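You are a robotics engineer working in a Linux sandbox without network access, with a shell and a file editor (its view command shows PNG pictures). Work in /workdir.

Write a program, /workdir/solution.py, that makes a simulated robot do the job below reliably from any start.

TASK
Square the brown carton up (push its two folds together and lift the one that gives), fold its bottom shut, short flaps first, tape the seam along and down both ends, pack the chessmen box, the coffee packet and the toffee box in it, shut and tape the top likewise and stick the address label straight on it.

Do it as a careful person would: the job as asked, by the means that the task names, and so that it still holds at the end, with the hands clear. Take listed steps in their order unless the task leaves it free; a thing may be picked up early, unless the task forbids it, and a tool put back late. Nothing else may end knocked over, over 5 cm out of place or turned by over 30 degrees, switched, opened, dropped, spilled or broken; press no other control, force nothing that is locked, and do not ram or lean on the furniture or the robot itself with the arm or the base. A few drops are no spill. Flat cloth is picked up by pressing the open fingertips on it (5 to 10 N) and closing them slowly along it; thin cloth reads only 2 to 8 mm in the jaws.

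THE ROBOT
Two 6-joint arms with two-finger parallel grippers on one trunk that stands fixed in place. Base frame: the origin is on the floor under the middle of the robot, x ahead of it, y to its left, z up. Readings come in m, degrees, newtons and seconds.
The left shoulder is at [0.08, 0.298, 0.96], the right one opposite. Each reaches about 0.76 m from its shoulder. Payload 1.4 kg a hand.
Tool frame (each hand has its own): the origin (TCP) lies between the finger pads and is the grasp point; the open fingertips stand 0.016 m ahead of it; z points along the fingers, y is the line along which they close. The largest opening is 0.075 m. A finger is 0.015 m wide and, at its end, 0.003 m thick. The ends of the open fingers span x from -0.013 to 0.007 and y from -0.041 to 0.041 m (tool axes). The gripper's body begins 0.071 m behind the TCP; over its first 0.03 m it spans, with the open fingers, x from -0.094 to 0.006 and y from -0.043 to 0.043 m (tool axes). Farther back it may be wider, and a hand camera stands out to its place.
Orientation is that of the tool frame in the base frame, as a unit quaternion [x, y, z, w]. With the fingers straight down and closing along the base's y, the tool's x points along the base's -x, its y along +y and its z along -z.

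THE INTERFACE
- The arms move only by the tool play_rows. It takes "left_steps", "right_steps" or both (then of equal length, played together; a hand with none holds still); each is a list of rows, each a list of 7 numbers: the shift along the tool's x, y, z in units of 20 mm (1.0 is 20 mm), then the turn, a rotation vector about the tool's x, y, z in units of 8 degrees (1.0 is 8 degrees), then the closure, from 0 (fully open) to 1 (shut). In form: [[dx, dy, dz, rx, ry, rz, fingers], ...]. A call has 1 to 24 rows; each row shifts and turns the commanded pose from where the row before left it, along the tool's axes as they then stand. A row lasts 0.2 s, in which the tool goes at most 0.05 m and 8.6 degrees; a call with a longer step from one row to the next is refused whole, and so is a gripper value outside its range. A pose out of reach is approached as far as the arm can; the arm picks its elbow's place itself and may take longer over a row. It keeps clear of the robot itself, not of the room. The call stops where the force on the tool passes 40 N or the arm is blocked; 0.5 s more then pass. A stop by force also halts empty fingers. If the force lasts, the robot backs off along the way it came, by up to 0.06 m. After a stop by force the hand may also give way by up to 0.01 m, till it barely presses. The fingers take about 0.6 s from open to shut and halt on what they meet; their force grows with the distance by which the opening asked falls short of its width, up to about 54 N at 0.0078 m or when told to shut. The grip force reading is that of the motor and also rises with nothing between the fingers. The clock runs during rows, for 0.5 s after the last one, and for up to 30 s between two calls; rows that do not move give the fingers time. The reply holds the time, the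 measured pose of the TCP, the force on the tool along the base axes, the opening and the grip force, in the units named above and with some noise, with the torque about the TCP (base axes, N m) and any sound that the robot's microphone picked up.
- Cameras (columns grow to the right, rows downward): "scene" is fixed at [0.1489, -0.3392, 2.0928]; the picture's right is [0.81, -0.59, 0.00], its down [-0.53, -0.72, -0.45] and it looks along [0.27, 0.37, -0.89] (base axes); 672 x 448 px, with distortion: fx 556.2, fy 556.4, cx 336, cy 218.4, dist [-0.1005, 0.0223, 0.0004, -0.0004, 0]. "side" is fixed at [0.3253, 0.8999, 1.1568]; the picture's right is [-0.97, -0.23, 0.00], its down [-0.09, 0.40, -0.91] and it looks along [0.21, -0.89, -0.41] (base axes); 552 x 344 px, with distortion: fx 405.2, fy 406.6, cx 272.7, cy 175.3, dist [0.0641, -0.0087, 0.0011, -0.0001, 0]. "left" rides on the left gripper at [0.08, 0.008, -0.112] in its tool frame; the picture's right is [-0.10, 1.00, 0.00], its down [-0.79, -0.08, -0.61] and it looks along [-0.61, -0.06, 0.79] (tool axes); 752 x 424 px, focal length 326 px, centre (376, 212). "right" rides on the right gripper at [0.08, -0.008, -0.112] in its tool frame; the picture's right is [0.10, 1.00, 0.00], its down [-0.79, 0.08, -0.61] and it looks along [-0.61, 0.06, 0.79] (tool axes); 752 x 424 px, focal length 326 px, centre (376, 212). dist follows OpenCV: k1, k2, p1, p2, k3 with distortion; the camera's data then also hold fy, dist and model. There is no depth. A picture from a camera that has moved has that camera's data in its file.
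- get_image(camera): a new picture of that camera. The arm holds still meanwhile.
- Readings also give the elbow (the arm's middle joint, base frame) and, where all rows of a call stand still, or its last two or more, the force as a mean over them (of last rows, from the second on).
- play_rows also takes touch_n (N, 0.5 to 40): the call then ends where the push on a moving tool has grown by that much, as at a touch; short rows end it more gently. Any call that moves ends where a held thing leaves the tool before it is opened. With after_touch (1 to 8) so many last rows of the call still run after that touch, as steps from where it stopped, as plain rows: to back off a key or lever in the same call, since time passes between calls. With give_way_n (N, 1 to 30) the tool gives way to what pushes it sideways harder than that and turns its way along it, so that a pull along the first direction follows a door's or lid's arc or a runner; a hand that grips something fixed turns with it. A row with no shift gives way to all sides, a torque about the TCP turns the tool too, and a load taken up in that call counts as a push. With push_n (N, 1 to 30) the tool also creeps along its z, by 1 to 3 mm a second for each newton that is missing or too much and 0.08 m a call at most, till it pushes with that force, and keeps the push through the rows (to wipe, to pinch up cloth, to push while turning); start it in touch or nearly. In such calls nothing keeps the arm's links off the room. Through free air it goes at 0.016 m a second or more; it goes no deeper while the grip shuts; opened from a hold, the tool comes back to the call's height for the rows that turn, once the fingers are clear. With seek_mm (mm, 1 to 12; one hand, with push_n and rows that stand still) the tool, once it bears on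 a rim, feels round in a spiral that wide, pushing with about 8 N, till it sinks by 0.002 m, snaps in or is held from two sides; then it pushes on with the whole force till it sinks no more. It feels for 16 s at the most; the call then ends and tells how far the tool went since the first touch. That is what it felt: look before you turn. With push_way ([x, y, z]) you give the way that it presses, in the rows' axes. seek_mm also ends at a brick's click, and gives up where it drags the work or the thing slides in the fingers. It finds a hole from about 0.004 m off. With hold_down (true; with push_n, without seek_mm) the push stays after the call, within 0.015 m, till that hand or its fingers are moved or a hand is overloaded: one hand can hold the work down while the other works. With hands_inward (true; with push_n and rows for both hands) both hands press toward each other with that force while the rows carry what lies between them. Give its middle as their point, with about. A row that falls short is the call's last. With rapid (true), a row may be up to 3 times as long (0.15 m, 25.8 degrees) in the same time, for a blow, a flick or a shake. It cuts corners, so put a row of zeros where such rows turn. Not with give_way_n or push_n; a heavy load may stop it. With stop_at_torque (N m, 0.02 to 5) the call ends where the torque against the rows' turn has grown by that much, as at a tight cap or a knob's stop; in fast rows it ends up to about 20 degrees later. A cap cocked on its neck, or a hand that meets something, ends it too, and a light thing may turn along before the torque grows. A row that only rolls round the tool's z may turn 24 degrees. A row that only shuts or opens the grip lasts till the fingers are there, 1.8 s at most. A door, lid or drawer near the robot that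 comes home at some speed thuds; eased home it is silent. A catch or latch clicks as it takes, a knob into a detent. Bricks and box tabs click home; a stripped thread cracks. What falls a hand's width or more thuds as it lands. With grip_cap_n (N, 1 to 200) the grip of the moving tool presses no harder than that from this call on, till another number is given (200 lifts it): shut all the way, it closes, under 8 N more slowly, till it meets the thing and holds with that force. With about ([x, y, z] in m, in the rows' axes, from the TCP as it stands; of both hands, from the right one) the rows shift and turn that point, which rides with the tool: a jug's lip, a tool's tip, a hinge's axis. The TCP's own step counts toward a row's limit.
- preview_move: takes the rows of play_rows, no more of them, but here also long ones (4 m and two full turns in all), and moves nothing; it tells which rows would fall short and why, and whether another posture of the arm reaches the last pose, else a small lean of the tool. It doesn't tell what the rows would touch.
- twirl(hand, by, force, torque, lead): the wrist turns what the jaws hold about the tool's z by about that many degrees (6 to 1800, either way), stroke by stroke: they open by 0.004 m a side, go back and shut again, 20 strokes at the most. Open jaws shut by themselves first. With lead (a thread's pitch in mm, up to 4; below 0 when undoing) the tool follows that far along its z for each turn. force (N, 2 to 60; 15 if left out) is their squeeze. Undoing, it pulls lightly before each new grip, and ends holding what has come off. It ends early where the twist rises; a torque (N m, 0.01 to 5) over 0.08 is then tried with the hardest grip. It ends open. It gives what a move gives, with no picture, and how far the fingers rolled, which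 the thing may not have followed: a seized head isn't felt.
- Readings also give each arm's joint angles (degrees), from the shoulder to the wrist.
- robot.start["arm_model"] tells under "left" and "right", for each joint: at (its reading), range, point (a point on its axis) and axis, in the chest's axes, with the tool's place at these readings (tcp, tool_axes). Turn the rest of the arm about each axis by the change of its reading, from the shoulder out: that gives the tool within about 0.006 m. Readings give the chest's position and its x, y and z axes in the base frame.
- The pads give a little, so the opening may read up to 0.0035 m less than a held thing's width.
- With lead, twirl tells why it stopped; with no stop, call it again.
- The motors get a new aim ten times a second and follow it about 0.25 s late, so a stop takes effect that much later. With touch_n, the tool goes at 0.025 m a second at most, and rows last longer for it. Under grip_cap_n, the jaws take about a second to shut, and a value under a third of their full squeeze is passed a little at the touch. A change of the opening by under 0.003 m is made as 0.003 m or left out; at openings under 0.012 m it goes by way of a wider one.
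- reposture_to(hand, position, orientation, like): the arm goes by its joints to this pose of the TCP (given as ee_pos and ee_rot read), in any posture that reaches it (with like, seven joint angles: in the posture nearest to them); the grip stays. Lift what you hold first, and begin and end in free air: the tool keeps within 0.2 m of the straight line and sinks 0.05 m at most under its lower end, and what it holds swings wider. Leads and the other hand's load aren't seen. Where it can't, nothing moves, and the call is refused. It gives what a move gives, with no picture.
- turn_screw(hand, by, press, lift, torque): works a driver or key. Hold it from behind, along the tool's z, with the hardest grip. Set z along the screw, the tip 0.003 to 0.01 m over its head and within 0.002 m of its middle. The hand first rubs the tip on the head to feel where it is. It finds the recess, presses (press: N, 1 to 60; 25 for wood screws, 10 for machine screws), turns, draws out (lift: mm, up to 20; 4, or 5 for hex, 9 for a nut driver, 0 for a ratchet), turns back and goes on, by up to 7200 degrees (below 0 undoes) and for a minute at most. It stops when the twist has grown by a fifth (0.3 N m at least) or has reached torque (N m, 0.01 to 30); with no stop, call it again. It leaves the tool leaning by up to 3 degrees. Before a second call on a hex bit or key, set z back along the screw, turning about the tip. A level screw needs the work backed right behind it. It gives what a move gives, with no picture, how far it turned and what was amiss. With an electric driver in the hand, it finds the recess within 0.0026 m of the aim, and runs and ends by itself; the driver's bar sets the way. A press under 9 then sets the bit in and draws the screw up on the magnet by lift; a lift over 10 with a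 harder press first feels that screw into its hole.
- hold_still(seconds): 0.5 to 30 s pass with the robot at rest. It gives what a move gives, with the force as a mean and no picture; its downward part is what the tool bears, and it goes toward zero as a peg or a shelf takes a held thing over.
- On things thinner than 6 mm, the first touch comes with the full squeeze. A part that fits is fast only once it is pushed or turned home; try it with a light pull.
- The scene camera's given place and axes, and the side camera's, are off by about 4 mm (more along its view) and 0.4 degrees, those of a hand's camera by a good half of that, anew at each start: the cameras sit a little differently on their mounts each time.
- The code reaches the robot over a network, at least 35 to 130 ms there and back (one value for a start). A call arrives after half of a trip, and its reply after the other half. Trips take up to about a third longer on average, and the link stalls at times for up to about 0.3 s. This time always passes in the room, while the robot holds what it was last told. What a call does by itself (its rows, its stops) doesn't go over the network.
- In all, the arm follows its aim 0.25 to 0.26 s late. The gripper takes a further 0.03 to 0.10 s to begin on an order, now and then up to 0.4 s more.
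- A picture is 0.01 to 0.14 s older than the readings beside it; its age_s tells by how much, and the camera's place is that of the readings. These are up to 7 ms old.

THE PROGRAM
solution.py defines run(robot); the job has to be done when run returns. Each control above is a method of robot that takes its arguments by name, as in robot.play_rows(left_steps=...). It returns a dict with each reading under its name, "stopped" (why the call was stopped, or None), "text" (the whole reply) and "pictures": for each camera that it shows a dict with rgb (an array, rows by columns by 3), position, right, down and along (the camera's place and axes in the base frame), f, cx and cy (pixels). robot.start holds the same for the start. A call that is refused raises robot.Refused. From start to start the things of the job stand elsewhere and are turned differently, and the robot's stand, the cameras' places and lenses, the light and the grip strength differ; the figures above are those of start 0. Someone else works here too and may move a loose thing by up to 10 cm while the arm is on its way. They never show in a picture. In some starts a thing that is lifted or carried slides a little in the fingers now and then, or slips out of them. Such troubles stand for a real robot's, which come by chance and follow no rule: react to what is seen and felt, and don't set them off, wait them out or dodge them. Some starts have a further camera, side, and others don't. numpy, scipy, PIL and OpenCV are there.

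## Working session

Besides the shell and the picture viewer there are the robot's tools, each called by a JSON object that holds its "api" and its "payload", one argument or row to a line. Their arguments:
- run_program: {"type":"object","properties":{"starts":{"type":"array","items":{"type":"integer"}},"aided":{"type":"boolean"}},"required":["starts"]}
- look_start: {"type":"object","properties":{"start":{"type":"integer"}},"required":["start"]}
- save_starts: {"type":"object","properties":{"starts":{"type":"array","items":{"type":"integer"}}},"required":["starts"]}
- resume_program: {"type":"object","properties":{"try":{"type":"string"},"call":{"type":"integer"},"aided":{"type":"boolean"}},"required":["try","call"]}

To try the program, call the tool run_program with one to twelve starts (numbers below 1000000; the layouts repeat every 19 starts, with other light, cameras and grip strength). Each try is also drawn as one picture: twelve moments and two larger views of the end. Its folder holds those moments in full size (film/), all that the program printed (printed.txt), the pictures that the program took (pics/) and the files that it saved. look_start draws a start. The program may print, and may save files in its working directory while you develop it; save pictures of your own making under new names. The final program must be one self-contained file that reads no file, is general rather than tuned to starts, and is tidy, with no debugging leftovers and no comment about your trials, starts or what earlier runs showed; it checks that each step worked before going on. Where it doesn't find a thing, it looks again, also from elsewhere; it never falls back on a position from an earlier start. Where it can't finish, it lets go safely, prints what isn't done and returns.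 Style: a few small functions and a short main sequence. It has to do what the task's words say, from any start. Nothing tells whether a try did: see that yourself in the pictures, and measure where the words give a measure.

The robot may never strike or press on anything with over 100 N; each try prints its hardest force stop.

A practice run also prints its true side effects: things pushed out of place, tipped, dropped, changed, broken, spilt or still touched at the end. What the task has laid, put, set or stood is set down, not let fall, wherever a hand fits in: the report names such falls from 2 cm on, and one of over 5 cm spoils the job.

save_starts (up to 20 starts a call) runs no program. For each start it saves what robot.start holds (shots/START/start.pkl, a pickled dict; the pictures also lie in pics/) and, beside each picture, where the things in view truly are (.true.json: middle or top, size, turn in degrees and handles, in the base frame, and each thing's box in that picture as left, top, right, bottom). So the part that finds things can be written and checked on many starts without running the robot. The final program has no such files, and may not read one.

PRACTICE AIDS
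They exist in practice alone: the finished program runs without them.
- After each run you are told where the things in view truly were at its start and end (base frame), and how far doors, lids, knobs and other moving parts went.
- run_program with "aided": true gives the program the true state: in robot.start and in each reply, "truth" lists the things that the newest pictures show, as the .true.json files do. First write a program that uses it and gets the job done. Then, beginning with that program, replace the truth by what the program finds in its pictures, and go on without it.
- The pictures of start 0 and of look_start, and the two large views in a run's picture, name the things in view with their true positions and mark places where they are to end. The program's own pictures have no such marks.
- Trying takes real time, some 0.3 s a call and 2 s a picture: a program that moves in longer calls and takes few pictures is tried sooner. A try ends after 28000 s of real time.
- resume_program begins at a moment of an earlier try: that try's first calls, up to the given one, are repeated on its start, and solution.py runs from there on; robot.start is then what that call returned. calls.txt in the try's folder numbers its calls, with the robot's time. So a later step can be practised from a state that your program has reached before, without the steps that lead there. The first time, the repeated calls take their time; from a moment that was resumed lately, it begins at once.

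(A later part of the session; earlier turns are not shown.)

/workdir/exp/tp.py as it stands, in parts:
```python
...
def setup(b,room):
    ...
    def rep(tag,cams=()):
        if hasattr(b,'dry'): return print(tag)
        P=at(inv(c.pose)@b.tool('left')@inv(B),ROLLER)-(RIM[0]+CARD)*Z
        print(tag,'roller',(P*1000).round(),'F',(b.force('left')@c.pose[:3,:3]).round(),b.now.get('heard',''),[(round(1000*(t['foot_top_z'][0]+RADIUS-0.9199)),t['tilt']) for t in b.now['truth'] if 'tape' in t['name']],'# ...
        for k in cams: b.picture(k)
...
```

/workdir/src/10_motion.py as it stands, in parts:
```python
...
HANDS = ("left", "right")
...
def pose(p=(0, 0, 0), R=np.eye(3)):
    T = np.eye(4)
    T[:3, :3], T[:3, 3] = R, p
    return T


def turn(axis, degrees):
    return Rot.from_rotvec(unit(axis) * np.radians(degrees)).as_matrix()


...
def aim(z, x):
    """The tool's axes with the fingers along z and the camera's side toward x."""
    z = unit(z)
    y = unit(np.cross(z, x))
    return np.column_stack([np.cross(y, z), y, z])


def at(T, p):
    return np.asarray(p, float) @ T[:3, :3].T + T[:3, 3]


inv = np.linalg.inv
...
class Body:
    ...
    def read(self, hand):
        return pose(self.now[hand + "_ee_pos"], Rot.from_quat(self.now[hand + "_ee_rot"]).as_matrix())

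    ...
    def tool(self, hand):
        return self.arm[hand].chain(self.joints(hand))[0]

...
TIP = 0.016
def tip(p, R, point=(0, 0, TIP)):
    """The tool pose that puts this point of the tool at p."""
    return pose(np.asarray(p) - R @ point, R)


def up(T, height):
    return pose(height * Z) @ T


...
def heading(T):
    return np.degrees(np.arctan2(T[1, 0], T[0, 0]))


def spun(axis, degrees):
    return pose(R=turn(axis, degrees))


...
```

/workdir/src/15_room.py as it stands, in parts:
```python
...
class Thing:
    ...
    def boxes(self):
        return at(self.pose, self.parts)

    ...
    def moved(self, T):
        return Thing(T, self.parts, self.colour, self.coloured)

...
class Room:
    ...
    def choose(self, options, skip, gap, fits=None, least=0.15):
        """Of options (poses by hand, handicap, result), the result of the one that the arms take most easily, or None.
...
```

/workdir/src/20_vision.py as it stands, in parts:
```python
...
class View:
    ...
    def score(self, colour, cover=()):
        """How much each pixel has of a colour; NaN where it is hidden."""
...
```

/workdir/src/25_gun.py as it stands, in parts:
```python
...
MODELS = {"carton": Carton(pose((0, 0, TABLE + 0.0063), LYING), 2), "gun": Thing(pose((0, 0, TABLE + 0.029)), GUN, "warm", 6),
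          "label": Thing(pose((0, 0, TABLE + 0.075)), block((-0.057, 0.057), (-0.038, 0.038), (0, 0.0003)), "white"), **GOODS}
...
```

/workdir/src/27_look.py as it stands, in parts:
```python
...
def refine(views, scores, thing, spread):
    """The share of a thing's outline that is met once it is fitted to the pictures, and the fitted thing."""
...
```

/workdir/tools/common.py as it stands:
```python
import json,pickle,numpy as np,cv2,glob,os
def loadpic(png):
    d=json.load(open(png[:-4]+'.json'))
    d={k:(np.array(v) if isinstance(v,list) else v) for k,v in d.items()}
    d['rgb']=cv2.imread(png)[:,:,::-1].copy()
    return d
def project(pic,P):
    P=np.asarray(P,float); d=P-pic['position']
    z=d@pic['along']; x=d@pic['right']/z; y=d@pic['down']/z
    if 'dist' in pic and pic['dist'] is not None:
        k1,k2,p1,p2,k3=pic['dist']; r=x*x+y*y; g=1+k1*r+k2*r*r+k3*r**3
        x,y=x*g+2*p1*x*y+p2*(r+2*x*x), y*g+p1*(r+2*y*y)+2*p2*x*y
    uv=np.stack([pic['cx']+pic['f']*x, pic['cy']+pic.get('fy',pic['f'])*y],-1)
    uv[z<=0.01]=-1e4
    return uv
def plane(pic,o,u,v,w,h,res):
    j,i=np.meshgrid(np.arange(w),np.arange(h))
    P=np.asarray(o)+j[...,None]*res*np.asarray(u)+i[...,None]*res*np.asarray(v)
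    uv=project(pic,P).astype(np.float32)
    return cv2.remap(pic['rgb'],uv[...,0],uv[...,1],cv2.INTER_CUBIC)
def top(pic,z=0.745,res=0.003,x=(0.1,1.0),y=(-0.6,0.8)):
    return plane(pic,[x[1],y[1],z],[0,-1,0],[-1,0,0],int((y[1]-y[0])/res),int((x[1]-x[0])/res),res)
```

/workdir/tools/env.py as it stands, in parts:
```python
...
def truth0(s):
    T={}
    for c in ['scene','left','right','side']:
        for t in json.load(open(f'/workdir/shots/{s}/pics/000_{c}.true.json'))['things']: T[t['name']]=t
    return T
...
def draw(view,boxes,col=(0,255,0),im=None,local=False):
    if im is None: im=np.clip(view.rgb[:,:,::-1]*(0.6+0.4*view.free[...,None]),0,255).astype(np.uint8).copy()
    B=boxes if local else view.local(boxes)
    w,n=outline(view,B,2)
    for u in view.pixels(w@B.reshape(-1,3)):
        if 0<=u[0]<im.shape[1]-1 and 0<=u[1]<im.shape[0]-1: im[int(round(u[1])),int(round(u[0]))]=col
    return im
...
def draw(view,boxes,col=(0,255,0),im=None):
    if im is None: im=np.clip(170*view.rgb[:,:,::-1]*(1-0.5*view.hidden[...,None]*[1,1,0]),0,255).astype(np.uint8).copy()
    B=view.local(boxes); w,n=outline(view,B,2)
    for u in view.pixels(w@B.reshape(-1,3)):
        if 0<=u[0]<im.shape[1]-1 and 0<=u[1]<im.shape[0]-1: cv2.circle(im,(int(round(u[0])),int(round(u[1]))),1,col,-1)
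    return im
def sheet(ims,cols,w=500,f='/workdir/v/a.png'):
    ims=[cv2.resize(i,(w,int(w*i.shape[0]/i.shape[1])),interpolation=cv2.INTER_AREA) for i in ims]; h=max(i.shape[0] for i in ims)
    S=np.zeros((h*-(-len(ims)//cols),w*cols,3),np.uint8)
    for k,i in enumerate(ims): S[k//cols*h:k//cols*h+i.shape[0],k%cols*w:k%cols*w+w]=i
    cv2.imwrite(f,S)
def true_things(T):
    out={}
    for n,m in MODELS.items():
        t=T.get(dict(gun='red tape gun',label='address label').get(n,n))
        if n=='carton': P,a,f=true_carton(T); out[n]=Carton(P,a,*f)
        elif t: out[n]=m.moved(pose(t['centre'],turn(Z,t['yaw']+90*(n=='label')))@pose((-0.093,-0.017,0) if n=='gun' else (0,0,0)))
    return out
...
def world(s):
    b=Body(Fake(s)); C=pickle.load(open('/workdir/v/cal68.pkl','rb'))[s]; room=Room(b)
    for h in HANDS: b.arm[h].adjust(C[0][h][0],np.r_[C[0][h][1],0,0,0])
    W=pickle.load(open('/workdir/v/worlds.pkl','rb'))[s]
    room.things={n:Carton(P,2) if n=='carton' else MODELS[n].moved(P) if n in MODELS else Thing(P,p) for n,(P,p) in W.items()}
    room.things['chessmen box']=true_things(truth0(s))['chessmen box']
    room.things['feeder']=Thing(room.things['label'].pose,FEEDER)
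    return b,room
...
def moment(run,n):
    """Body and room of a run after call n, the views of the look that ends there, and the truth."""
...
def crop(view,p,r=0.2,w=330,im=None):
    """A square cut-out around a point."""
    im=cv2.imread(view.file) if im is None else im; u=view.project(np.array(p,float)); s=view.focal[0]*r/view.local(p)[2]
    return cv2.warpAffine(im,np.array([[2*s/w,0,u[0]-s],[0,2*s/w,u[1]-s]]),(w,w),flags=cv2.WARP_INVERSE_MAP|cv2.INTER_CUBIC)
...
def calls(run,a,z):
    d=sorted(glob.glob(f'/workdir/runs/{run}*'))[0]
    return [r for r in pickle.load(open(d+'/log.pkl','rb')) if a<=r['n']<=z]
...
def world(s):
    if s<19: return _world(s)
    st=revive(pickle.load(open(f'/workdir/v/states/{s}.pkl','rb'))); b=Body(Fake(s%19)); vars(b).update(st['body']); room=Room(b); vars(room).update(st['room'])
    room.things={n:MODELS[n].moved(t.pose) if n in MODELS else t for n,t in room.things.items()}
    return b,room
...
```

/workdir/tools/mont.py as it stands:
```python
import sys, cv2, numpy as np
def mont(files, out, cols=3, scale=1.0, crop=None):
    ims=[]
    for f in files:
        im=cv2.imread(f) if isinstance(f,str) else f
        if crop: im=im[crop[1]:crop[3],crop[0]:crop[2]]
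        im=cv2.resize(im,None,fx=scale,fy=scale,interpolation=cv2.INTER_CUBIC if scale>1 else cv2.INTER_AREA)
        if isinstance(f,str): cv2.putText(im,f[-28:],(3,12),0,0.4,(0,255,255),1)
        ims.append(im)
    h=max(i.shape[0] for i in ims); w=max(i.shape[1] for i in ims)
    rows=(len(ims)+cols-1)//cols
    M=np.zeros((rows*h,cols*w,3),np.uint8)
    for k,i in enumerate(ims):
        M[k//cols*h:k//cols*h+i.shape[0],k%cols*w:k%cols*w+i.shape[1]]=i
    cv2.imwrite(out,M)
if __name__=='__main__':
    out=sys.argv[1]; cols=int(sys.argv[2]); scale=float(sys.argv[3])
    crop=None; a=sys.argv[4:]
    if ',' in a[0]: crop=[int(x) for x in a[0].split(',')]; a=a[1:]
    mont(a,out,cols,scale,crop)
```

{"api": "resume_program", "payload": {
  "try": "078_start47",
  "call": 267,
  "aided": true
}}

```text
start 47: the program ran to its end; ended at 1174 s after 493 calls; force stops 0; side effects: none; picture: runs/080_start47/film.png
truly, at the start (base frame, m): brown carton middle [0.375, 0.19, 0.742], turned -90.0 degrees; chessmen box middle [0.55, -0.141, 0.761], turned 102.0 degrees; brown carton inside top [0.33, 0.19, 0.818], turned -90.0 degrees; coffee packet middle [0.464, -0.29, 0.76], turned -82.0 degrees; toffee box middle [0.575, 0.021, 0.757], turned -106.0 degrees; address label middle [0.305, -0.255, 0.815], turned -90.0 degrees; label feeder middle [0.331, -0.255, 0.777], turned -90.0 degrees; brown carton right bottom flap middle [0.29, 0.005, 0.744], turned to -0.0 degrees (shut 90.0, open 0.0); brown carton right wall middle [0.375, 0.005, 0.744], turned to 2.0 degrees (shut 90.0, open 0.0); brown carton back bottom flap middle [0.286, 0.04, 0.751], turned to 0.0 degrees (shut 90.0, open 0.0); brown carton left bottom flap middle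 [0.29, 0.225, 0.748], turned to 0.0 degrees (shut 90.0, open 0.0); brown carton back wall middle [0.375, 0.04, 0.751], turned to 178.0 degrees (shut 90.0, open 0.0); brown carton front bottom flap middle [0.286, 0.19, 0.742], turned to 0.0 degrees (shut 90.0, open 0.0); brown carton left wall middle [0.375, 0.225, 0.748], turned to 2.0 degrees (shut 90.0, open 0.0); brown carton right top flap middle [0.46, 0.005, 0.744], turned to -0.0 degrees (shut 90.0, open 0.0); brown carton back top flap middle [0.464, 0.04, 0.751], turned to 0.0 degrees (shut 90.0, open 0.0)
truly, at the end (base frame, m): brown carton middle [0.472, 0.065, 0.792], turned -132.0 degrees; address label middle [0.294, -0.296, 0.815], turned -61.0 degrees; brown carton back top flap middle [0.382, 0.138, 0.843], turned to 90.3 degrees (shut 90.0, open 0.0); brown carton back wall middle [0.354, 0.164, 0.792], turned to 92.6 degrees (shut 90.0, open 0.0); brown carton left top flap middle [0.464, 0.168, 0.833], turned to 98.7 degrees (shut 90.0, open 0.0); label feeder middle [0.314, -0.281, 0.777], turned -68.0 degrees; brown carton left wall middle [0.488, 0.197, 0.792], turned to 87.4 degrees (shut 90.0, open 0.0); brown carton front top flap middle [0.443, 0.091, 0.843], turned to 90.3 degrees (shut 90.0, open 0.0); red tape gun middle [0.412, 0.565, 0.769], turned -32.0 degrees; brown carton right top flap middle [0.362, 0.061, 0.839], turned to 90.0 degrees (shut 90.0, open 0.0); brown carton back bottom flap middle [0.382, 0.138, 0.742], turned to 90.0 degrees (shut 90.0, open 0.0); brown carton right wall middle [0.337, 0.032, 0.792], turned to 87.4 degrees (shut 90.0, open 0.0)
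truly, parts that move: brown carton right bottom flap turns from 90 (shut) to 0 (open) degrees: -0 at the start, -0 to 96.3 on the way, 89.9 at the end; brown carton right wall turns from 90 (shut) to 0 (open) degrees: 2 at the start, 2 to 135 on the way, 87.4 at the end; brown carton back bottom flap turns from 90 (shut) to 0 (open) degrees: 0 at the start, -11 to 90.3 on the way, 90 at the end; brown carton left bottom flap turns from 90 (shut) to 0 (open) degrees: 0 at the start, 0 to 146.9 on the way, 89.7 at the end; brown carton back wall turns from 90 (shut) to 0 (open) degrees: 178 at the start, 45 to 178 on the way, 92.6 at the end; brown carton front bottom flap turns from 90 (shut) to 0 (open) degrees: 0 at the start, 0 to 90.3 on the way, 90.2 at the end; brown carton left wall turns from 90 (shut) to 0 (open) degrees: 2 at the start, 2 to 135 on the way, 87.4 at the end; brown carton right top flap turns from 90 (shut) to 0 (open) degrees: -0 at the start, -0 to 98.3 on the way, 90 at the end
```

```bash
cd /workdir; ls -la --time-style=full-iso runs/079*/printed.txt runs/080*/printed.txt runs/079*/solution.py runs/080*/solution.py
```

```text
-rw-r--r-- 1 agent agent  15926 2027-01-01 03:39:44.743092817 +0000 runs/079_start55/printed.txt
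-rw-r--r-- 1 agent agent 177100 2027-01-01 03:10:26.023616674 +0000 runs/079_start55/solution.py
-rw-r--r-- 1 agent agent  14824 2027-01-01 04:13:15.901779579 +0000 runs/080_start47/printed.txt
-rw-r--r-- 1 agent agent 177100 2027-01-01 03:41:40.679641242 +0000 runs/080_start47/solution.py
```

```bash
cd /workdir; grep -h "lag\| flap [13]\|turned\|Trouble\|   at " runs/079*/printed.txt runs/080*/printed.txt | cut -c1-170; sed -n '/== 12/,$p' runs/079*/printed.txt | grep -v "see.* gun" | cut -c1-200 | head -20;  sed -n '/== 12/,$p' runs/080*/printed.txt | grep -v "see.* gun" | cut -c1-200 | head -30
```

```text
 flap 1 #182 [0.434 0.132 0.867] yaw=47.7 z=1.00 a=85 un=[0 1 0 0] ov=[-11 150   0   0] | l [12 -7 10] 3d F=[-6 -4  9] o=0.0 | r [2 0 2] 1d F=[-2  1  1] o=2.5 
 flap 3 #186 [0.433 0.13  0.866] yaw=47.0 z=1.00 a=87 un=[0 1 0 0] ov=[ 0 94  0 96] | l [ 0 -4  2] 1d F=[ 3 -2  5] o=0.0 | r [2 0 3] 1d F=[0 2 0] o=2.5 
   lag 0.0138
 turned #266 [0.466 0.158 0.838] yaw=-66.6 z=0.08 a=92 un=[90 90 90 91] ov=[1 0 1 1] | l [ 3 -3  0] 2d F=[-5  9 -3] o=0.0 | r [-4  7  3] 1d F=[ -5 -12  -1] o=0.0 
 flap 1 #500 [0.423 0.125 0.793] yaw=48.6 z=1.00 a=92 un=[90 90 90 90] ov=[-10 164   1   0] | l [3 0 1] 1d F=[-3 -3  2] o=0.0 | r [ 2 -1  1] 1d F=[4 5 2] o=2.5 
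 flap 3 #504 [0.425 0.126 0.792] yaw=47.6 z=1.00 a=92 un=[90 90 90 90] ov=[  0 100  -2  94] | l [-4 -1  0] 1d F=[0 0 5] o=0.0 | r [2 1 1] 1d F=[ 3  2 -1] o=2.5 
   lag 0.016
Trouble: a pose is out of reach
   at address/take_label/move/play/order/order #600 [0.0, 75.0] snap
 turned #281 [0.428 0.142 0.833] yaw=-79.3 z=0.09 a=93 un=[90 90 90 90] ov=[1 0 1 1] | l [ 3 -3  1] 2d F=[-7  8 -1] o=0.0 | r [-6  3  1] 0d F=[ 2 -9  3] o=0.0 
Trouble: the coffee packet has moved
   at pack/stow/pick/confirm/require #420 [74.5, 74.9] snap
 flap 1 #543 [0.411 0.111 0.793] yaw=48.3 z=1.00 a=93 un=[90 90 90 90] ov=[-10 161   1   0] | l [ 5 -3  3] 1d F=[-2 -2  2] o=0.0 | r [ 0 -2 -2] 1d F=[6 7 1] o=2.7 
 flap 3 #547 [0.411 0.11  0.792] yaw=47.3 z=1.00 a=93 un=[90 90 90 90] ov=[ 0 99  0 96] | l [-4 -4  0] 1d F=[-1 -1  6] o=0.0 | r [-1 -1 -2] 0d F=[ 1  1 -2] o=2.3 
   lag -0.0012
Trouble: the label isn't in the fingers
   at address/stick_label/landing/require #640 [30.0, 30.4] snap
Trouble: the label isn't in the fingers
   at address/stick_label/landing/require #666 [30.0, 30.0] snap
Trouble: the label isn't in the fingers
   at address/stick_label/landing/require #692 [30.0, 30.4] snap
Trouble: the label isn't in the fingers
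   at address/stick_label/landing/require #718 [30.0, 30.4] snap
Trouble: the label isn't in the fingers
   at address/stick_label/landing/require #750 [30.0, 30.4] snap
== 12 stick the label on #570 t=991 cpu=36
  see #575 carton met=0.90/1 [0.423 0.131 0.794] yaw=48.7 z=1.00 a=90 un=[90 90 90 90] ov=[90 90 90 90] err=[-3  1  3] 0.9 a-2
  see #581 carton met=0.75/1 [0.423 0.13  0.794] yaw=48.3 z=1.00 a=92 un=[90 90 90 90] ov=[90 90 90 90] err=[-3  0  3] 0.4 a0
 dragged #582 [0.424 0.171 0.792] yaw=39.2 z=1.00 a=92 un=[90 90 90 90] ov=[ 90 100  90  90] | l [-1  9 -6] 3d F=[-4 -4  8] o=0.0 | r [-5  0 -6] 1d F=[-3 -9 10] o=0.0 
  see #587 carton met=0.83/5 [0.422 0.172 0.794] yaw=38.6 z=1.00 a=92 un=[90 90 90 90] ov=[90 90 90 90] err=[-2  1  3] -0.6 a0
label -100 50 60
 pinched #599 [0.424 0.171 0.792] yaw=39.2 z=1.00 a=92 un=[90 90 90 90] ov=[ 90 100  90  90] | l [-4 -3 11] 3d F=[8 1 7] o=0.3 | r [-1  0 -3] 0d F=[-1  0  0] o=75.0 
Trouble: a pose is out of reach
   at address/take_label/move/play/order/order #600 [0.0, 75.0] snap
label -85 50 60
  see #612 label met=0.60/0 [0.4   0.2   0.933] yaw=40 err=[-3  2 -1] 3.6 tilt 35
   hangs [ 1.  6. -1.] [0.    0.001 0.005]
  see #612 carton met=0.86/1 [0.421 0.172 0.794] yaw=40.0 z=1.00 a=92 un=[90 90 90 90] ov=[90 90 90 90] err=[-3  1  3] 0.8 a-0
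 laid #614 [0.424 0.171 0.792] yaw=39.2 z=1.00 a=92 un=[90 90 90 90] ov=[ 90 100  90  90] | l [-1 -1  1] 0d F=[-1  1  2] o=0.0 
 out #617 [0.424 0.171 0.792] yaw=39.2 z=1.00 a=92 un=[90 90 90 90] ov=[ 90 100  90  90] | l [-1 -1  0] 0d F=[-1 -3 -1] o=19.0 | r [ 1 -1 -7] 0d F=[3 2 8] o=30.2 
 wiped #622 [0.424 0.171 0.792] yaw=39.2 z=1.00 a=92 un=[90 90 90 90] ov=[ 90 100  90  90] 
  see #626 label met=0.87/0 [0.403 0.191 0.848] yaw=35 err=[-3  3  3] -0.0
   label off [0.002 5.067]
== 13 put the tape gun back #626 t=1071 cpu=42
  see #631 carton met=0.89/1 [0.422 0.172 0.794] yaw=40.0 z=1.00 a=90 un=[90 90 90 90] ov=[90 90 90 90] err=[-3  1  3] 0.8 a-2
== 12 stick the label on #613 t=998 cpu=32
  see #618 carton met=0.90/1 [0.404 0.113 0.794] yaw=48.5 z=1.00 a=91 un=[90 90 90 90] ov=[90 90 90 90] err=[-8 -1  3] 0.9 a-2
label -115 42 60
 pinched #626 [0.413 0.115 0.792] yaw=47.5 z=1.00 a=93 un=[90 90 90 90] ov=[90 99 90 90] | l [-3  6  3] 2d F=[ 4 10  8] o=1.2 | r [-3 -1 -2] 0d F=[ 1 -1  0] o=74.9 
   went on after: stopped in row 3 (left hand): the held thing left the tool; the comman
  see #639 label met=0.21/0 [0.37  0.142 0.919] yaw=54 err=[ 68 402 104] 50.7
   hangs [18. 16. -2.] [0.    0.003 0.009]
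Trouble: the label isn't in the fingers
   at address/stick_label/landing/require #640 [30.0, 30.4] snap
  see #649 carton met=0.91/1 [0.405 0.114 0.794] yaw=48.9 z=1.00 a=91 un=[90 90 90 90] ov=[90 90 90 90] err=[-7  0  3] 1.4 a-2
label -115 42 60
 pinched #657 [0.413 0.115 0.792] yaw=47.5 z=1.00 a=93 un=[90 90 90 90] ov=[90 99 90 90] | l [-2  1  4] 1d F=[-1  2  4] o=0.0 | r [0 0 3] 0d F=[-2  0  0] o=74.9 
  see #665 label met=0.21/0 [0.369 0.142 0.924] yaw=58 err=[ 73 413 109] 47.6
   hangs [15. 24. -2.] [ 0.002 -0.     0.003]
Trouble: the label isn't in the fingers
   at address/stick_label/landing/require #666 [30.0, 30.0] snap
  see #675 carton met=0.90/1 [0.405 0.114 0.794] yaw=48.7 z=1.00 a=91 un=[90 90 90 90] ov=[90 90 90 90] err=[-7 -1  3] 1.2 a-2
label -115 42 60
 pinched #683 [0.412 0.115 0.792] yaw=47.5 z=1.00 a=93 un=[90 90 90 90] ov=[90 99 90 90] | l [-6  1  5] 2d F=[2 0 4] o=0.0 | r [ 0 -1 -1] 0d F=[-2  1 -1] o=74.9 
  see #691 label met=0.26/0 [0.369 0.142 0.924] yaw=58 err=[ 76 422 109] 42.5
   hangs [16. 23. -0.] [0.001 0.001 0.003]
Trouble: the label isn't in the fingers
   at address/stick_label/landing/require #692 [30.0, 30.4] snap
  see #701 carton met=0.88/1 [0.405 0.114 0.794] yaw=48.4 z=1.00 a=91 un=[90 90 90 90] ov=[90 90 90 90] err=[-8 -1  3] 0.9 a-2
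label -115 42 60
 pinched #709 [0.412 0.115 0.792] yaw=47.5 z=1.00 a=93 un=[90 90 90 90] ov=[90 99 90 90] | l [-4  0  4] 1d F=[3 0 5] o=0.0 | r [0 1 0] 0d F=[-2  1 -1] o=74.9 
  see #717 label met=0.19/0 [0.364 0.142 0.921] yaw=58 err=[ 74 433 106] 35.6
   hangs [17. 18.  2.] [0.003 0.003 0.01 ]
Trouble: the label isn't in the fingers
   at address/stick_label/landing/require #718 [30.0, 30.4] snap
```

View /workdir/runs/079_start55/film.png

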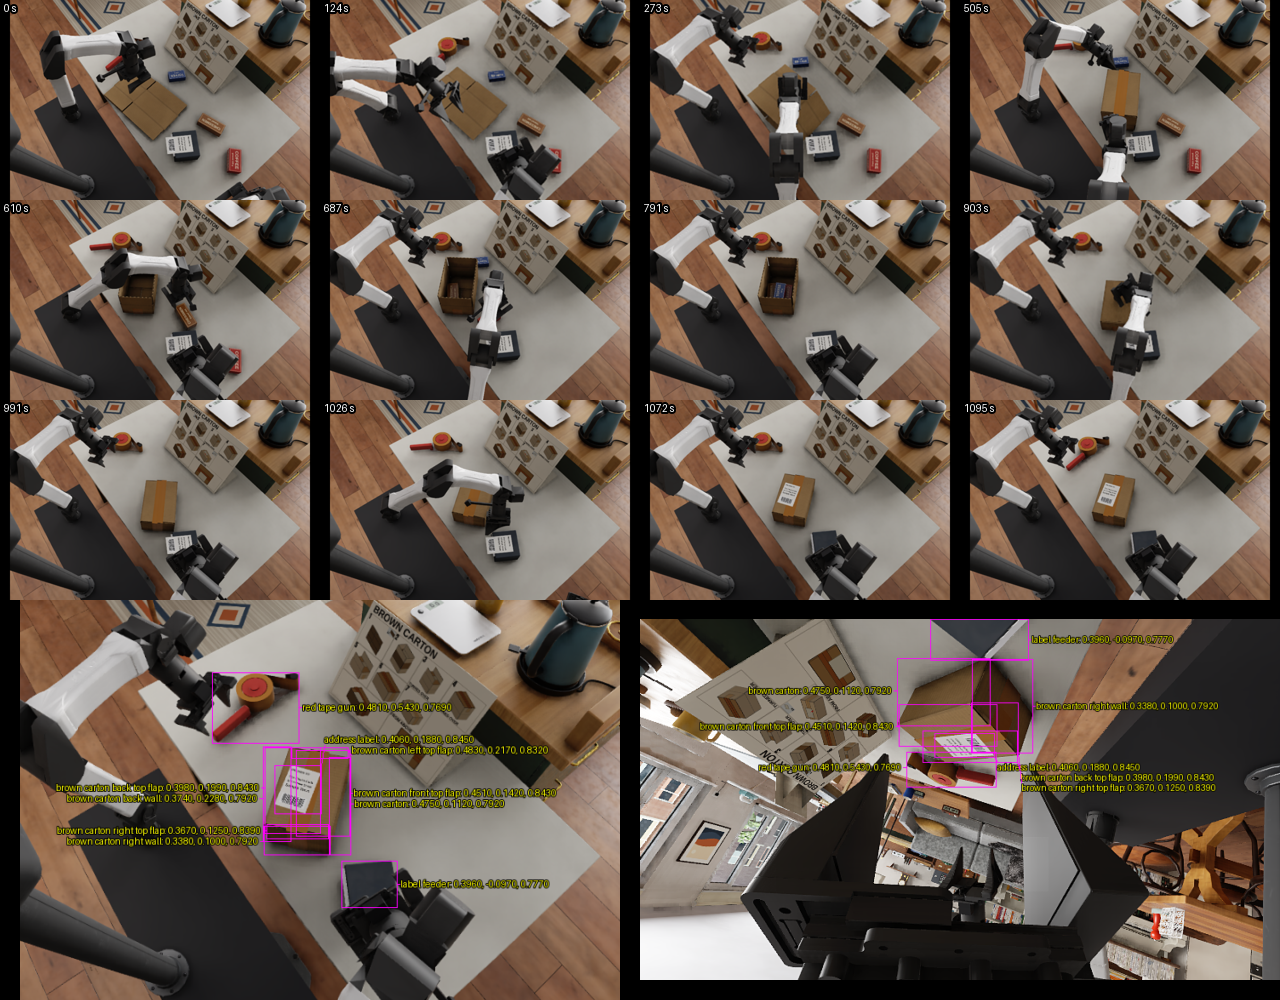

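```bash
cd /workdir; cat > /tmp/a.py <<'E'
exec(open('/workdir/tools/env.py').read())
ims=[]
for run,n in (('079',597),('080',624),('080',655)):
    for r in calls(run,n-6,n+4):
        T={t['name']:t for t in r.get('truth') or []}
        if r['name']!='get_image': print(r['n'],r['name'],r.get('left_ee_pos'),r.get('left_ft_force'),r.get('left_opening'),[(T[k]['centre'],T[k]['yaw']) for k in ('address label','label feeder') if k in T])
    n=max(r['n'] for r in calls(run,n-6,n+1) if r['name']=='get_image')
    b,room,V,T=moment(run,n)
    lab=room.things['label']; print(lab.pose[:3,3],heading(lab.pose))
    for v in V[1:3]: ims.append(crop(v,at(lab.pose,(-0.04,0.03,0)),0.09,500,draw(v,np.r_[lab.boxes()],im=cv2.imread(v.file))))
sheet(ims[0::2]+ims[1::2],3,500)
E
python3 /tmp/a.py
```

```text
591 play_rows [0.3151, 0.3492, 1.0262] [0.6, 0.5, 0.1] 0.075 [([0.374, -0.084, 0.815], -121.0), ([0.396, -0.097, 0.777], -121.0)]
592 play_rows [0.3151, 0.3489, 1.0261] [0.0, -0.1, 0.2] 0.075 [([0.374, -0.084, 0.815], -121.0), ([0.396, -0.097, 0.777], -121.0)]
593 play_rows [0.3616, -0.0077, 0.8538] [0.5, 0.3, -0.2] 0.0302 [([0.374, -0.084, 0.815], -121.0), ([0.396, -0.097, 0.777], -121.0)]
598 play_rows [0.3454, -0.027, 0.832] [1.2, 1.6, 2.5] 0.0302 [([0.374, -0.084, 0.815], -121.0), ([0.396, -0.097, 0.777], -121.0)]
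599 play_rows [0.3444, -0.0295, 0.837] [7.8, 1.3, 6.9] 0.0003 [([0.372, -0.088, 0.824], -125.0), ([0.396, -0.097, 0.777], -122.0)]
600 play_rows [0.3457, -0.0264, 0.8778] [-5.9, 3.0, -0.4] 0.0 [([0.378, -0.077, 0.844], -120.0), ([0.396, -0.097, 0.777], -122.0)]
601 play_rows [0.3456, -0.0268, 0.878] [0.8, -0.8, -0.7] 0.0 [([0.378, -0.077, 0.844], -120.0), ([0.396, -0.097, 0.777], -122.0)]
[ 0.3715 -0.0816  0.815 ] -31.10016414953346
619 play_rows [0.3155, 0.3532, 1.0321] [-0.2, 0.4, 0.0] 0.0749 [([0.305, -0.255, 0.815], -90.0), ([0.331, -0.255, 0.777], -90.0)]
620 play_rows [0.2593, -0.2054, 0.8612] [-2.4, 3.3, 0.6] 0.03 [([0.305, -0.255, 0.815], -90.0), ([0.331, -0.255, 0.777], -90.0)]
625 play_rows [0.2498, -0.2248, 0.8494] [0.7, 18.0, 13.2] 0.03 [([0.305, -0.255, 0.816], -90.0), ([0.331, -0.255, 0.777], -90.0)]
626 play_rows [0.2495, -0.2215, 0.8408] [3.7, 9.5, 7.5] 0.0012 [([0.303, -0.259, 0.816], -87.0), ([0.329, -0.258, 0.777], -87.0)]
627 play_rows [0.248, -0.2264, 0.8611] [-0.3, 2.0, -1.6] 0.0 [([0.302, -0.26, 0.815], -87.0), ([0.328, -0.258, 0.777], -87.0)]
628 play_rows [0.25, -0.2252, 0.8862] [4.4, -6.2, -2.4] 0.0 [([0.302, -0.26, 0.815], -87.0), ([0.328, -0.258, 0.777], -87.0)]
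[ 0.3    -0.2542  0.815 ] 0.27114530670230236
650 play_rows [0.3175, 0.3538, 1.0302] [-0.5, -0.1, 0.3] 0.0745 [([0.302, -0.26, 0.815], -87.0), ([0.328, -0.258, 0.777], -87.0)]
651 play_rows [0.2572, -0.2131, 0.8616] [-3.0, 3.0, 0.9] 0.0296 [([0.302, -0.26, 0.815], -87.0), ([0.328, -0.258, 0.777], -87.0)]
656 play_rows [0.2478, -0.2264, 0.8525] [5.6, 20.6, 16.7] 0.0296 [([0.299, -0.265, 0.815], -83.0), ([0.325, -0.262, 0.777], -83.0)]
657 play_rows [0.2455, -0.233, 0.8418] [-0.6, 2.5, 4.0] 0.0 [([0.296, -0.271, 0.815], -80.0), ([0.322, -0.266, 0.777], -80.0)]
658 play_rows [0.2472, -0.2334, 0.8872] [-1.2, 2.9, -2.1] 0.0 [([0.296, -0.271, 0.815], -80.0), ([0.322, -0.266, 0.777], -80.0)]
659 play_rows [0.2569, -0.2091, 0.9505] [5.9, -8.3, -0.3] 0.0 [([0.296, -0.271, 0.815], -80.0), ([0.322, -0.266, 0.777], -80.0)]
[ 0.2973 -0.2586  0.815 ] 3.3820133195438187
```

View /workdir/v/a.png

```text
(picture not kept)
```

```bash
cd /workdir; sed -n '1,150p' src/15_room.py | grep -n "" | sed -n '1,135p' | cut -d: -f2- | sed -n '/^def hand_/,/def choose/p;' | head -5; grep -n "FINGER\|def \|^[A-Z]* =" src/15_room.py; sed -n '/^def hulls/,/^class Room/p' src/15_room.py;  sed -n '/def gauge/,/def choose/p' src/15_room.py
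```

```text
def hand_balls():
    """Balls (x, y, z, radius, finger's side) that fill the gripper, in its tool frame."""
    balls = [(x, y, -0.084, 0.015, 0) for x in np.linspace(-0.082, -0.006, 5) for y in np.linspace(-0.031, 0.031, 4)]
    balls += [(-0.044, 0, z, 0.03, 0) for z in (-0.115, -0.14, -0.166)]
    balls += [(x, 0, -0.126, 0.007, 0) for x in (0, 0.02, 0.04, 0.06)] + [(0.09, 0, -0.126, 0.021, 0)]
3:def hand_balls():
14:HAND = hand_balls()
17:CUBE = np.array([[i, j, k] for i in (0, 1) for j in (0, 1) for k in (0, 1)])
18:EDGES = np.array([(a, a | bit) for a in range(8) for bit in (1, 2, 4) if not a & bit])
21:def block(x, y, z):
26:TRUNK = np.array([block((-0.12, 0.16), (-0.47, 0.47), (0.79, 0.877)), block((-0.08, 0), (-0.04, 0.04), (0.87, 2))]
30:def balls(arm, q, gap):
39:def hulls(arm, q, gap):
48:def distances(points, boxes):
57:LATTICE = np.prod(1 - np.abs(np.array(list(product(np.linspace(0, 1, 5), repeat=3)))[:, None] - CUBE), axis=2)
60:def between(thing, boxes):
68:    def __init__(self, T, parts, colour=None, coloured=None):
72:    def boxes(self):
77:    def moved(self, T):
80:    def varied(self, x):
83:    def spread(self):
92:    def __init__(self, body):
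96:    def besides(self, **things):
102:    def spare(self, thing, skip=(), overhang=0.0):
109:    def shape(self, hand, q, gap=None):
117:    def gauge(self, hand, skip=(), gap=None):
124:        def clearance(q):
137:    def choose(self, options, skip, gap, fits=None, least=0.15):
157:    def travel(self, hand, T, keep=0.025, skip=(), **pace):
169:LEVERS = np.radians([0.4, 0.4, 0.35, 0.25, 0.2, 0.12])
172:def find_way(arm, clearance, start, goal, keep):
178:    def free(a, b):
def hulls(arm, q, gap):
    """Convex shapes that hold the fingers, the hand and the links."""
    centres, radii = balls(arm, q, gap)
    T, points, _ = arm.chain(q)
    cubes = np.r_[centres, points[1:2]][:, None] + np.r_[radii + 0.005, 0.045][:, None, None] * (2 * CUBE - 1) @ T[:3, :3].T
    hand, links = cubes[:len(HAND)], cubes[len(HAND):]
    return [part.reshape(-1, 3) for part in (hand[HAND[:, 4] < 0], hand[HAND[:, 4] > 0], hand[:23], hand[23:28], np.r_[hand[22:23], links[:3]], links[2:-1], links[-2:])]


def distances(points, boxes):
    """How far each point lies outside each box."""
    sides = boxes[:, [4, 2, 1]] - boxes[:, :1]
    size = np.linalg.norm(sides, axis=2)
    axes = sides / size[..., None]
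    d = np.abs((points @ axes.reshape(-1, 3).T).reshape(len(points), -1, 3) - np.einsum("bij,bj->bi", axes, boxes.mean(1))) - size / 2
    return np.linalg.norm(np.maximum(d, 0), axis=2) + np.minimum(d.max(2), 0)


LATTICE = np.prod(1 - np.abs(np.array(list(product(np.linspace(0, 1, 5), repeat=3)))[:, None] - CUBE), axis=2)


def between(thing, boxes):
    """The distance between a thing and some boxes."""
    return min(distances((LATTICE @ a).reshape(-1, 3), b).min() for a, b in ((thing.solid(), boxes), (boxes, thing.solid())))


class Thing:
    """Boxes in a frame of their own; the first so many of them show in its colour."""

    def __init__(self, T, parts, colour=None, coloured=None):
        self.pose, self.parts, self.colour, self.coloured = T, np.reshape(parts, (-1, 8, 3)), colour, coloured
        self.size = np.ptp(self.parts[0], axis=0)

    def boxes(self):
        return at(self.pose, self.parts)

    solid = boxes

    def moved(self, T):
        return Thing(T, self.parts, self.colour, self.coloured)

    def varied(self, x):
        return self.moved(self.pose @ nudge(x))

    def spread(self):
        """How far the thing may be from its known pose when it slides and turns on the table."""
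        across = np.abs(self.pose[2, :3]).round()
        return np.r_[0.00001 + 0.015 * (1 - across), 0.001 + 8 * across]


class Room:
    def gauge(self, hand, skip=(), gap=None):
        """A function that tells the room left around this arm at given joint angles."""
        skip = (*skip, *(name for name, _ in self.held.values()))
        boxes = np.concatenate([thing.boxes() for name, thing in self.things.items() if name not in skip])
        other = HANDS[hand == "left"]
        theirs, sizes = self.shape(other, self.body.arm[other].solve(REST[other])[0] if "resting" in skip else self.body.joints(other))

        def clearance(q):
            centres, radii = self.shape(hand, q, gap)
            if "fingers" in skip:
                radii[:len(HAND)][HAND[:, 2] > -0.04] = -1
            upper = np.linspace(*self.body.arm[hand].chain(q)[1][1:3], 7)
            own = min((distances(centres, TRUNK).min(1) - radii).min(), (cdist(centres[:28], upper).min(1) - radii[:28]).min() - 0.042)
            if own < 0.04:
                read, fat = balls(self.body.arm[hand], q - self.body.arm[hand].offset, gap or 0)
                own = min(own, (distances(at(self.body.arm[hand].unseat, read), TRUNK).min(1) - fat).min() - 0.009)
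            near = min((distances(centres, boxes).min(1) - radii).min(), 4 * own)
            return near if other in skip else min(near, (cdist(centres, theirs) - radii[:, None] - sizes).min() - 0.025 * ("resting" in skip))
        return clearance

    def choose(self, options, skip, gap, fits=None, least=0.15):
```

```bash
cd /workdir; cat > /tmp/a.py <<'E'
exec(open('/workdir/tools/env.py').read())
def pin(T,az,pitch,facing,depth=0.015):
    return T@tip((-0.054,-0.038*np.sign(az),0),turn(Z,az)@turn(Y,pitch)@aim(X,facing*Y),(0.002,0,TIP-depth))
for s in map(int,sys.argv[1].split(',')):
    b,room=world(16); tt=true_things(truth0(s)); L=tt['label'].pose
    if L[0,0]<0: L=L@spun(Z,180)
    room.things=dict(table=room.things['table'])
    out=[]
    for hand in HANDS:
        for facing in (-1,1):
            row=[]
            for pitch in (42,55):
                ok=[az for az in range(-130,131,10) if room.choose([({hand:[pin(L,az,pitch,facing,d) for d in (0.015,-0.02)]+[up(pin(L,az,pitch,facing),0.04)]},0,True)],(),0.03,least=0.3)]
                row.append(f"{min(ok):4d}..{max(ok):4d}" if ok else ' '*10)
            out.append(' '.join(row))
    print(f'{s:2d}',L[:2,3].round(2),f'{heading(L):3.0f}',' | '.join(out),flush=True)
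E
echo "L flare-in(az<0) p42 p55 | L straight-in | R straight-in (az>0) | R flare-in";  (python3 /tmp/a.py 0,1,2,3,4,5,6,7,8,9 >/tmp/a.txt & python3 /tmp/a.py 10,11,12,13,14,15,16,17,18 > /tmp/b.txt; wait; cat /tmp/a.txt /tmp/b.txt)
```

```text
L flare-in(az<0) p42 p55 | L straight-in | R straight-in (az>0) | R flare-in
 0 [ 0.44 -0.09]   6 -130.. -30 -130.. -40 |  -80..   0  -80..   0 |  -50..  50  -60..  40 |   10.. 120   10.. 130
 1 [ 0.37 -0.31]   8 -110.. -70  -90.. -50 | -100.. -80 -100.. -60 | -120.. 110 -130.. 130 | -130.. 100    0.. 130
 2 [ 0.31 -0.16]  -2 -130..-110 -130.. -40 |                       |            -110.. -30 |  110.. 130 -120.. 130
 3 [ 0.36 -0.28]   2 -110.. -80 -100.. -50 |  -90.. -80  -90.. -70 | -100.. 130 -130.. 130 | -110.. 120 -130.. 130
 4 [ 0.26 -0.2 ]   0 -130..-130 -130.. -80 |                       |            -130.. -80 |  130.. 130  120.. 130
 5 [ 0.31 -0.09]  -8 -130.. -90 -130.. -30 |                       |             -60.. -20 |  120.. 130   50.. 130
 6 [ 0.36 -0.16]   0 -130.. -80 -130.. -40 |  -90.. -80  -80..   0 |  -10..   0  -90..  20 |   80.. 130 -100.. 130
 7 [ 0.26 -0.2 ]   5            -130.. -90 |                       |            -130.. -80 |  120.. 130  110.. 130
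 8 [ 0.44 -0.13]   8 -120.. -40 -120.. -40 |  -80.. -10  -80.. -10 |  -70..  40  -80..  40 |    0.. 110    0.. 120
 9 [ 0.3  -0.26]   0 -120..-110 -120.. -60 |                       | -110.. 130 -130.. -40 | -120.. 130 -130.. 130
10 [ 0.45 -0.04]   3 -130.. -30 -130.. -30 |  -70..  10  -70..  10 |  -40..  60  -50..  50 |   10.. 120   10.. 130
11 [ 0.46 -0.16]   0 -110.. -30 -100.. -30 |  -80..   0  -70.. -10 |  -60..  40  -70..  40 |    0.. 110   10.. 130
12 [ 0.4  -0.16]   0 -120.. -30 -120.. -40 |  -80..   0  -80.. -10 |  -60..  10  -80..  40 |   30.. 130   10.. 130
13 [ 0.26 -0.09]  11            -130.. -90 |                       |             -90.. -90 |  120.. 130   60.. 130
14 [ 0.23 -0.18]  -4             -90.. -90 |                       |            -100.. -90 |                      
15 [ 0.43 -0.26]  -5  -90.. -30  -80.. -30 |  -80.. -20  -80.. -30 |  -80..   0 -100..  30 |   20.. 110    0.. 130
16 [ 0.36 -0.26]   0 -110.. -80 -110.. -50 |  -90.. -80  -90.. -70 | -100.. 130 -130..   0 | -110.. 130 -130.. 130
17 [ 0.37 -0.08] -31 -100..   0 -110..   0 |  -40..  40  -40..  50 |  -10..  30  -20..  90 |   50.. 130   50.. 130
18 [ 0.39 -0.14]  32 -130.. -70 -130.. -70 | -120.. -20 -110.. -30 | -100.. -10 -120.. 130 |    0..  90  -20.. 110
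```

```bash
cd /workdir; cat > /tmp/a.py <<'E'
exec(open('/workdir/tools/env.py').read())
b,room,views,T=moment('079',612)
H=b.tool('left'); fingers = at(room.held["left"][1], TIP * Z)
guesses = [MODELS["label"].moved(H @ inv(room.held["left"][1]) @ pose(fingers, turn((1, 2, 0), droop)) @ pose(-fingers)) for droop in (5, 15, 25)]
met, label = max((refine(views, [v.score("white") for v in views], guess, np.repeat([0.008, 10], 3)) for guess in guesses), key=lambda found: found[0])
print(met,label.pose.round(3),T['address label'])
for r in calls('079',613,622): print(r['n'],[(t['centre'],t['yaw'],t['tilt'],t['foot_top_z']) for t in r.get('truth') or [] if t['name']=='address label'])
ims=[crop(v,label.pose[:3,3],0.1,480,draw(v,label.boxes(),im=cv2.imread(v.file))) for v in views]
sheet(ims,len(ims),480)
E
python3 /tmp/a.py
```

```text
0.5970149253731343 [[ 0.771 -0.555  0.312  0.4  ]
 [ 0.637  0.686 -0.352  0.2  ]
 [-0.019  0.47   0.882  0.933]
 [ 0.     0.     0.     1.   ]] {'name': 'address label', 'centre': [0.403, 0.198, 0.934], 'size': [0.076, 0.114, 0.0], 'yaw': -54.0, 'tilt': 35, 'foot_top_z': [0.906, 0.962]}
613 [([0.403, 0.198, 0.934], -54.0, 35, [0.906, 0.962])]
614 [([0.408, 0.188, 0.857], -55.0, 15, [0.844, 0.87])]
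615 [([0.407, 0.189, 0.857], -55.0, 19, [0.844, 0.869])]
616 [([0.407, 0.188, 0.854], -55.0, 6, [0.844, 0.864])]
617 [([0.406, 0.188, 0.847], -55.0, 6, [0.844, 0.849])]
618 [([0.406, 0.188, 0.846], -55.0, 3, [0.844, 0.848])]
619 [([0.406, 0.188, 0.846], -55.0, 3, [0.844, 0.847])]
620 [([0.406, 0.188, 0.845], -55.0, 0, [0.844, 0.845])]
621 [([0.406, 0.188, 0.845], -55.0, 0, [0.844, 0.845])]
622 [([0.406, 0.188, 0.845], -55.0, 0, [0.844, 0.845])]
```

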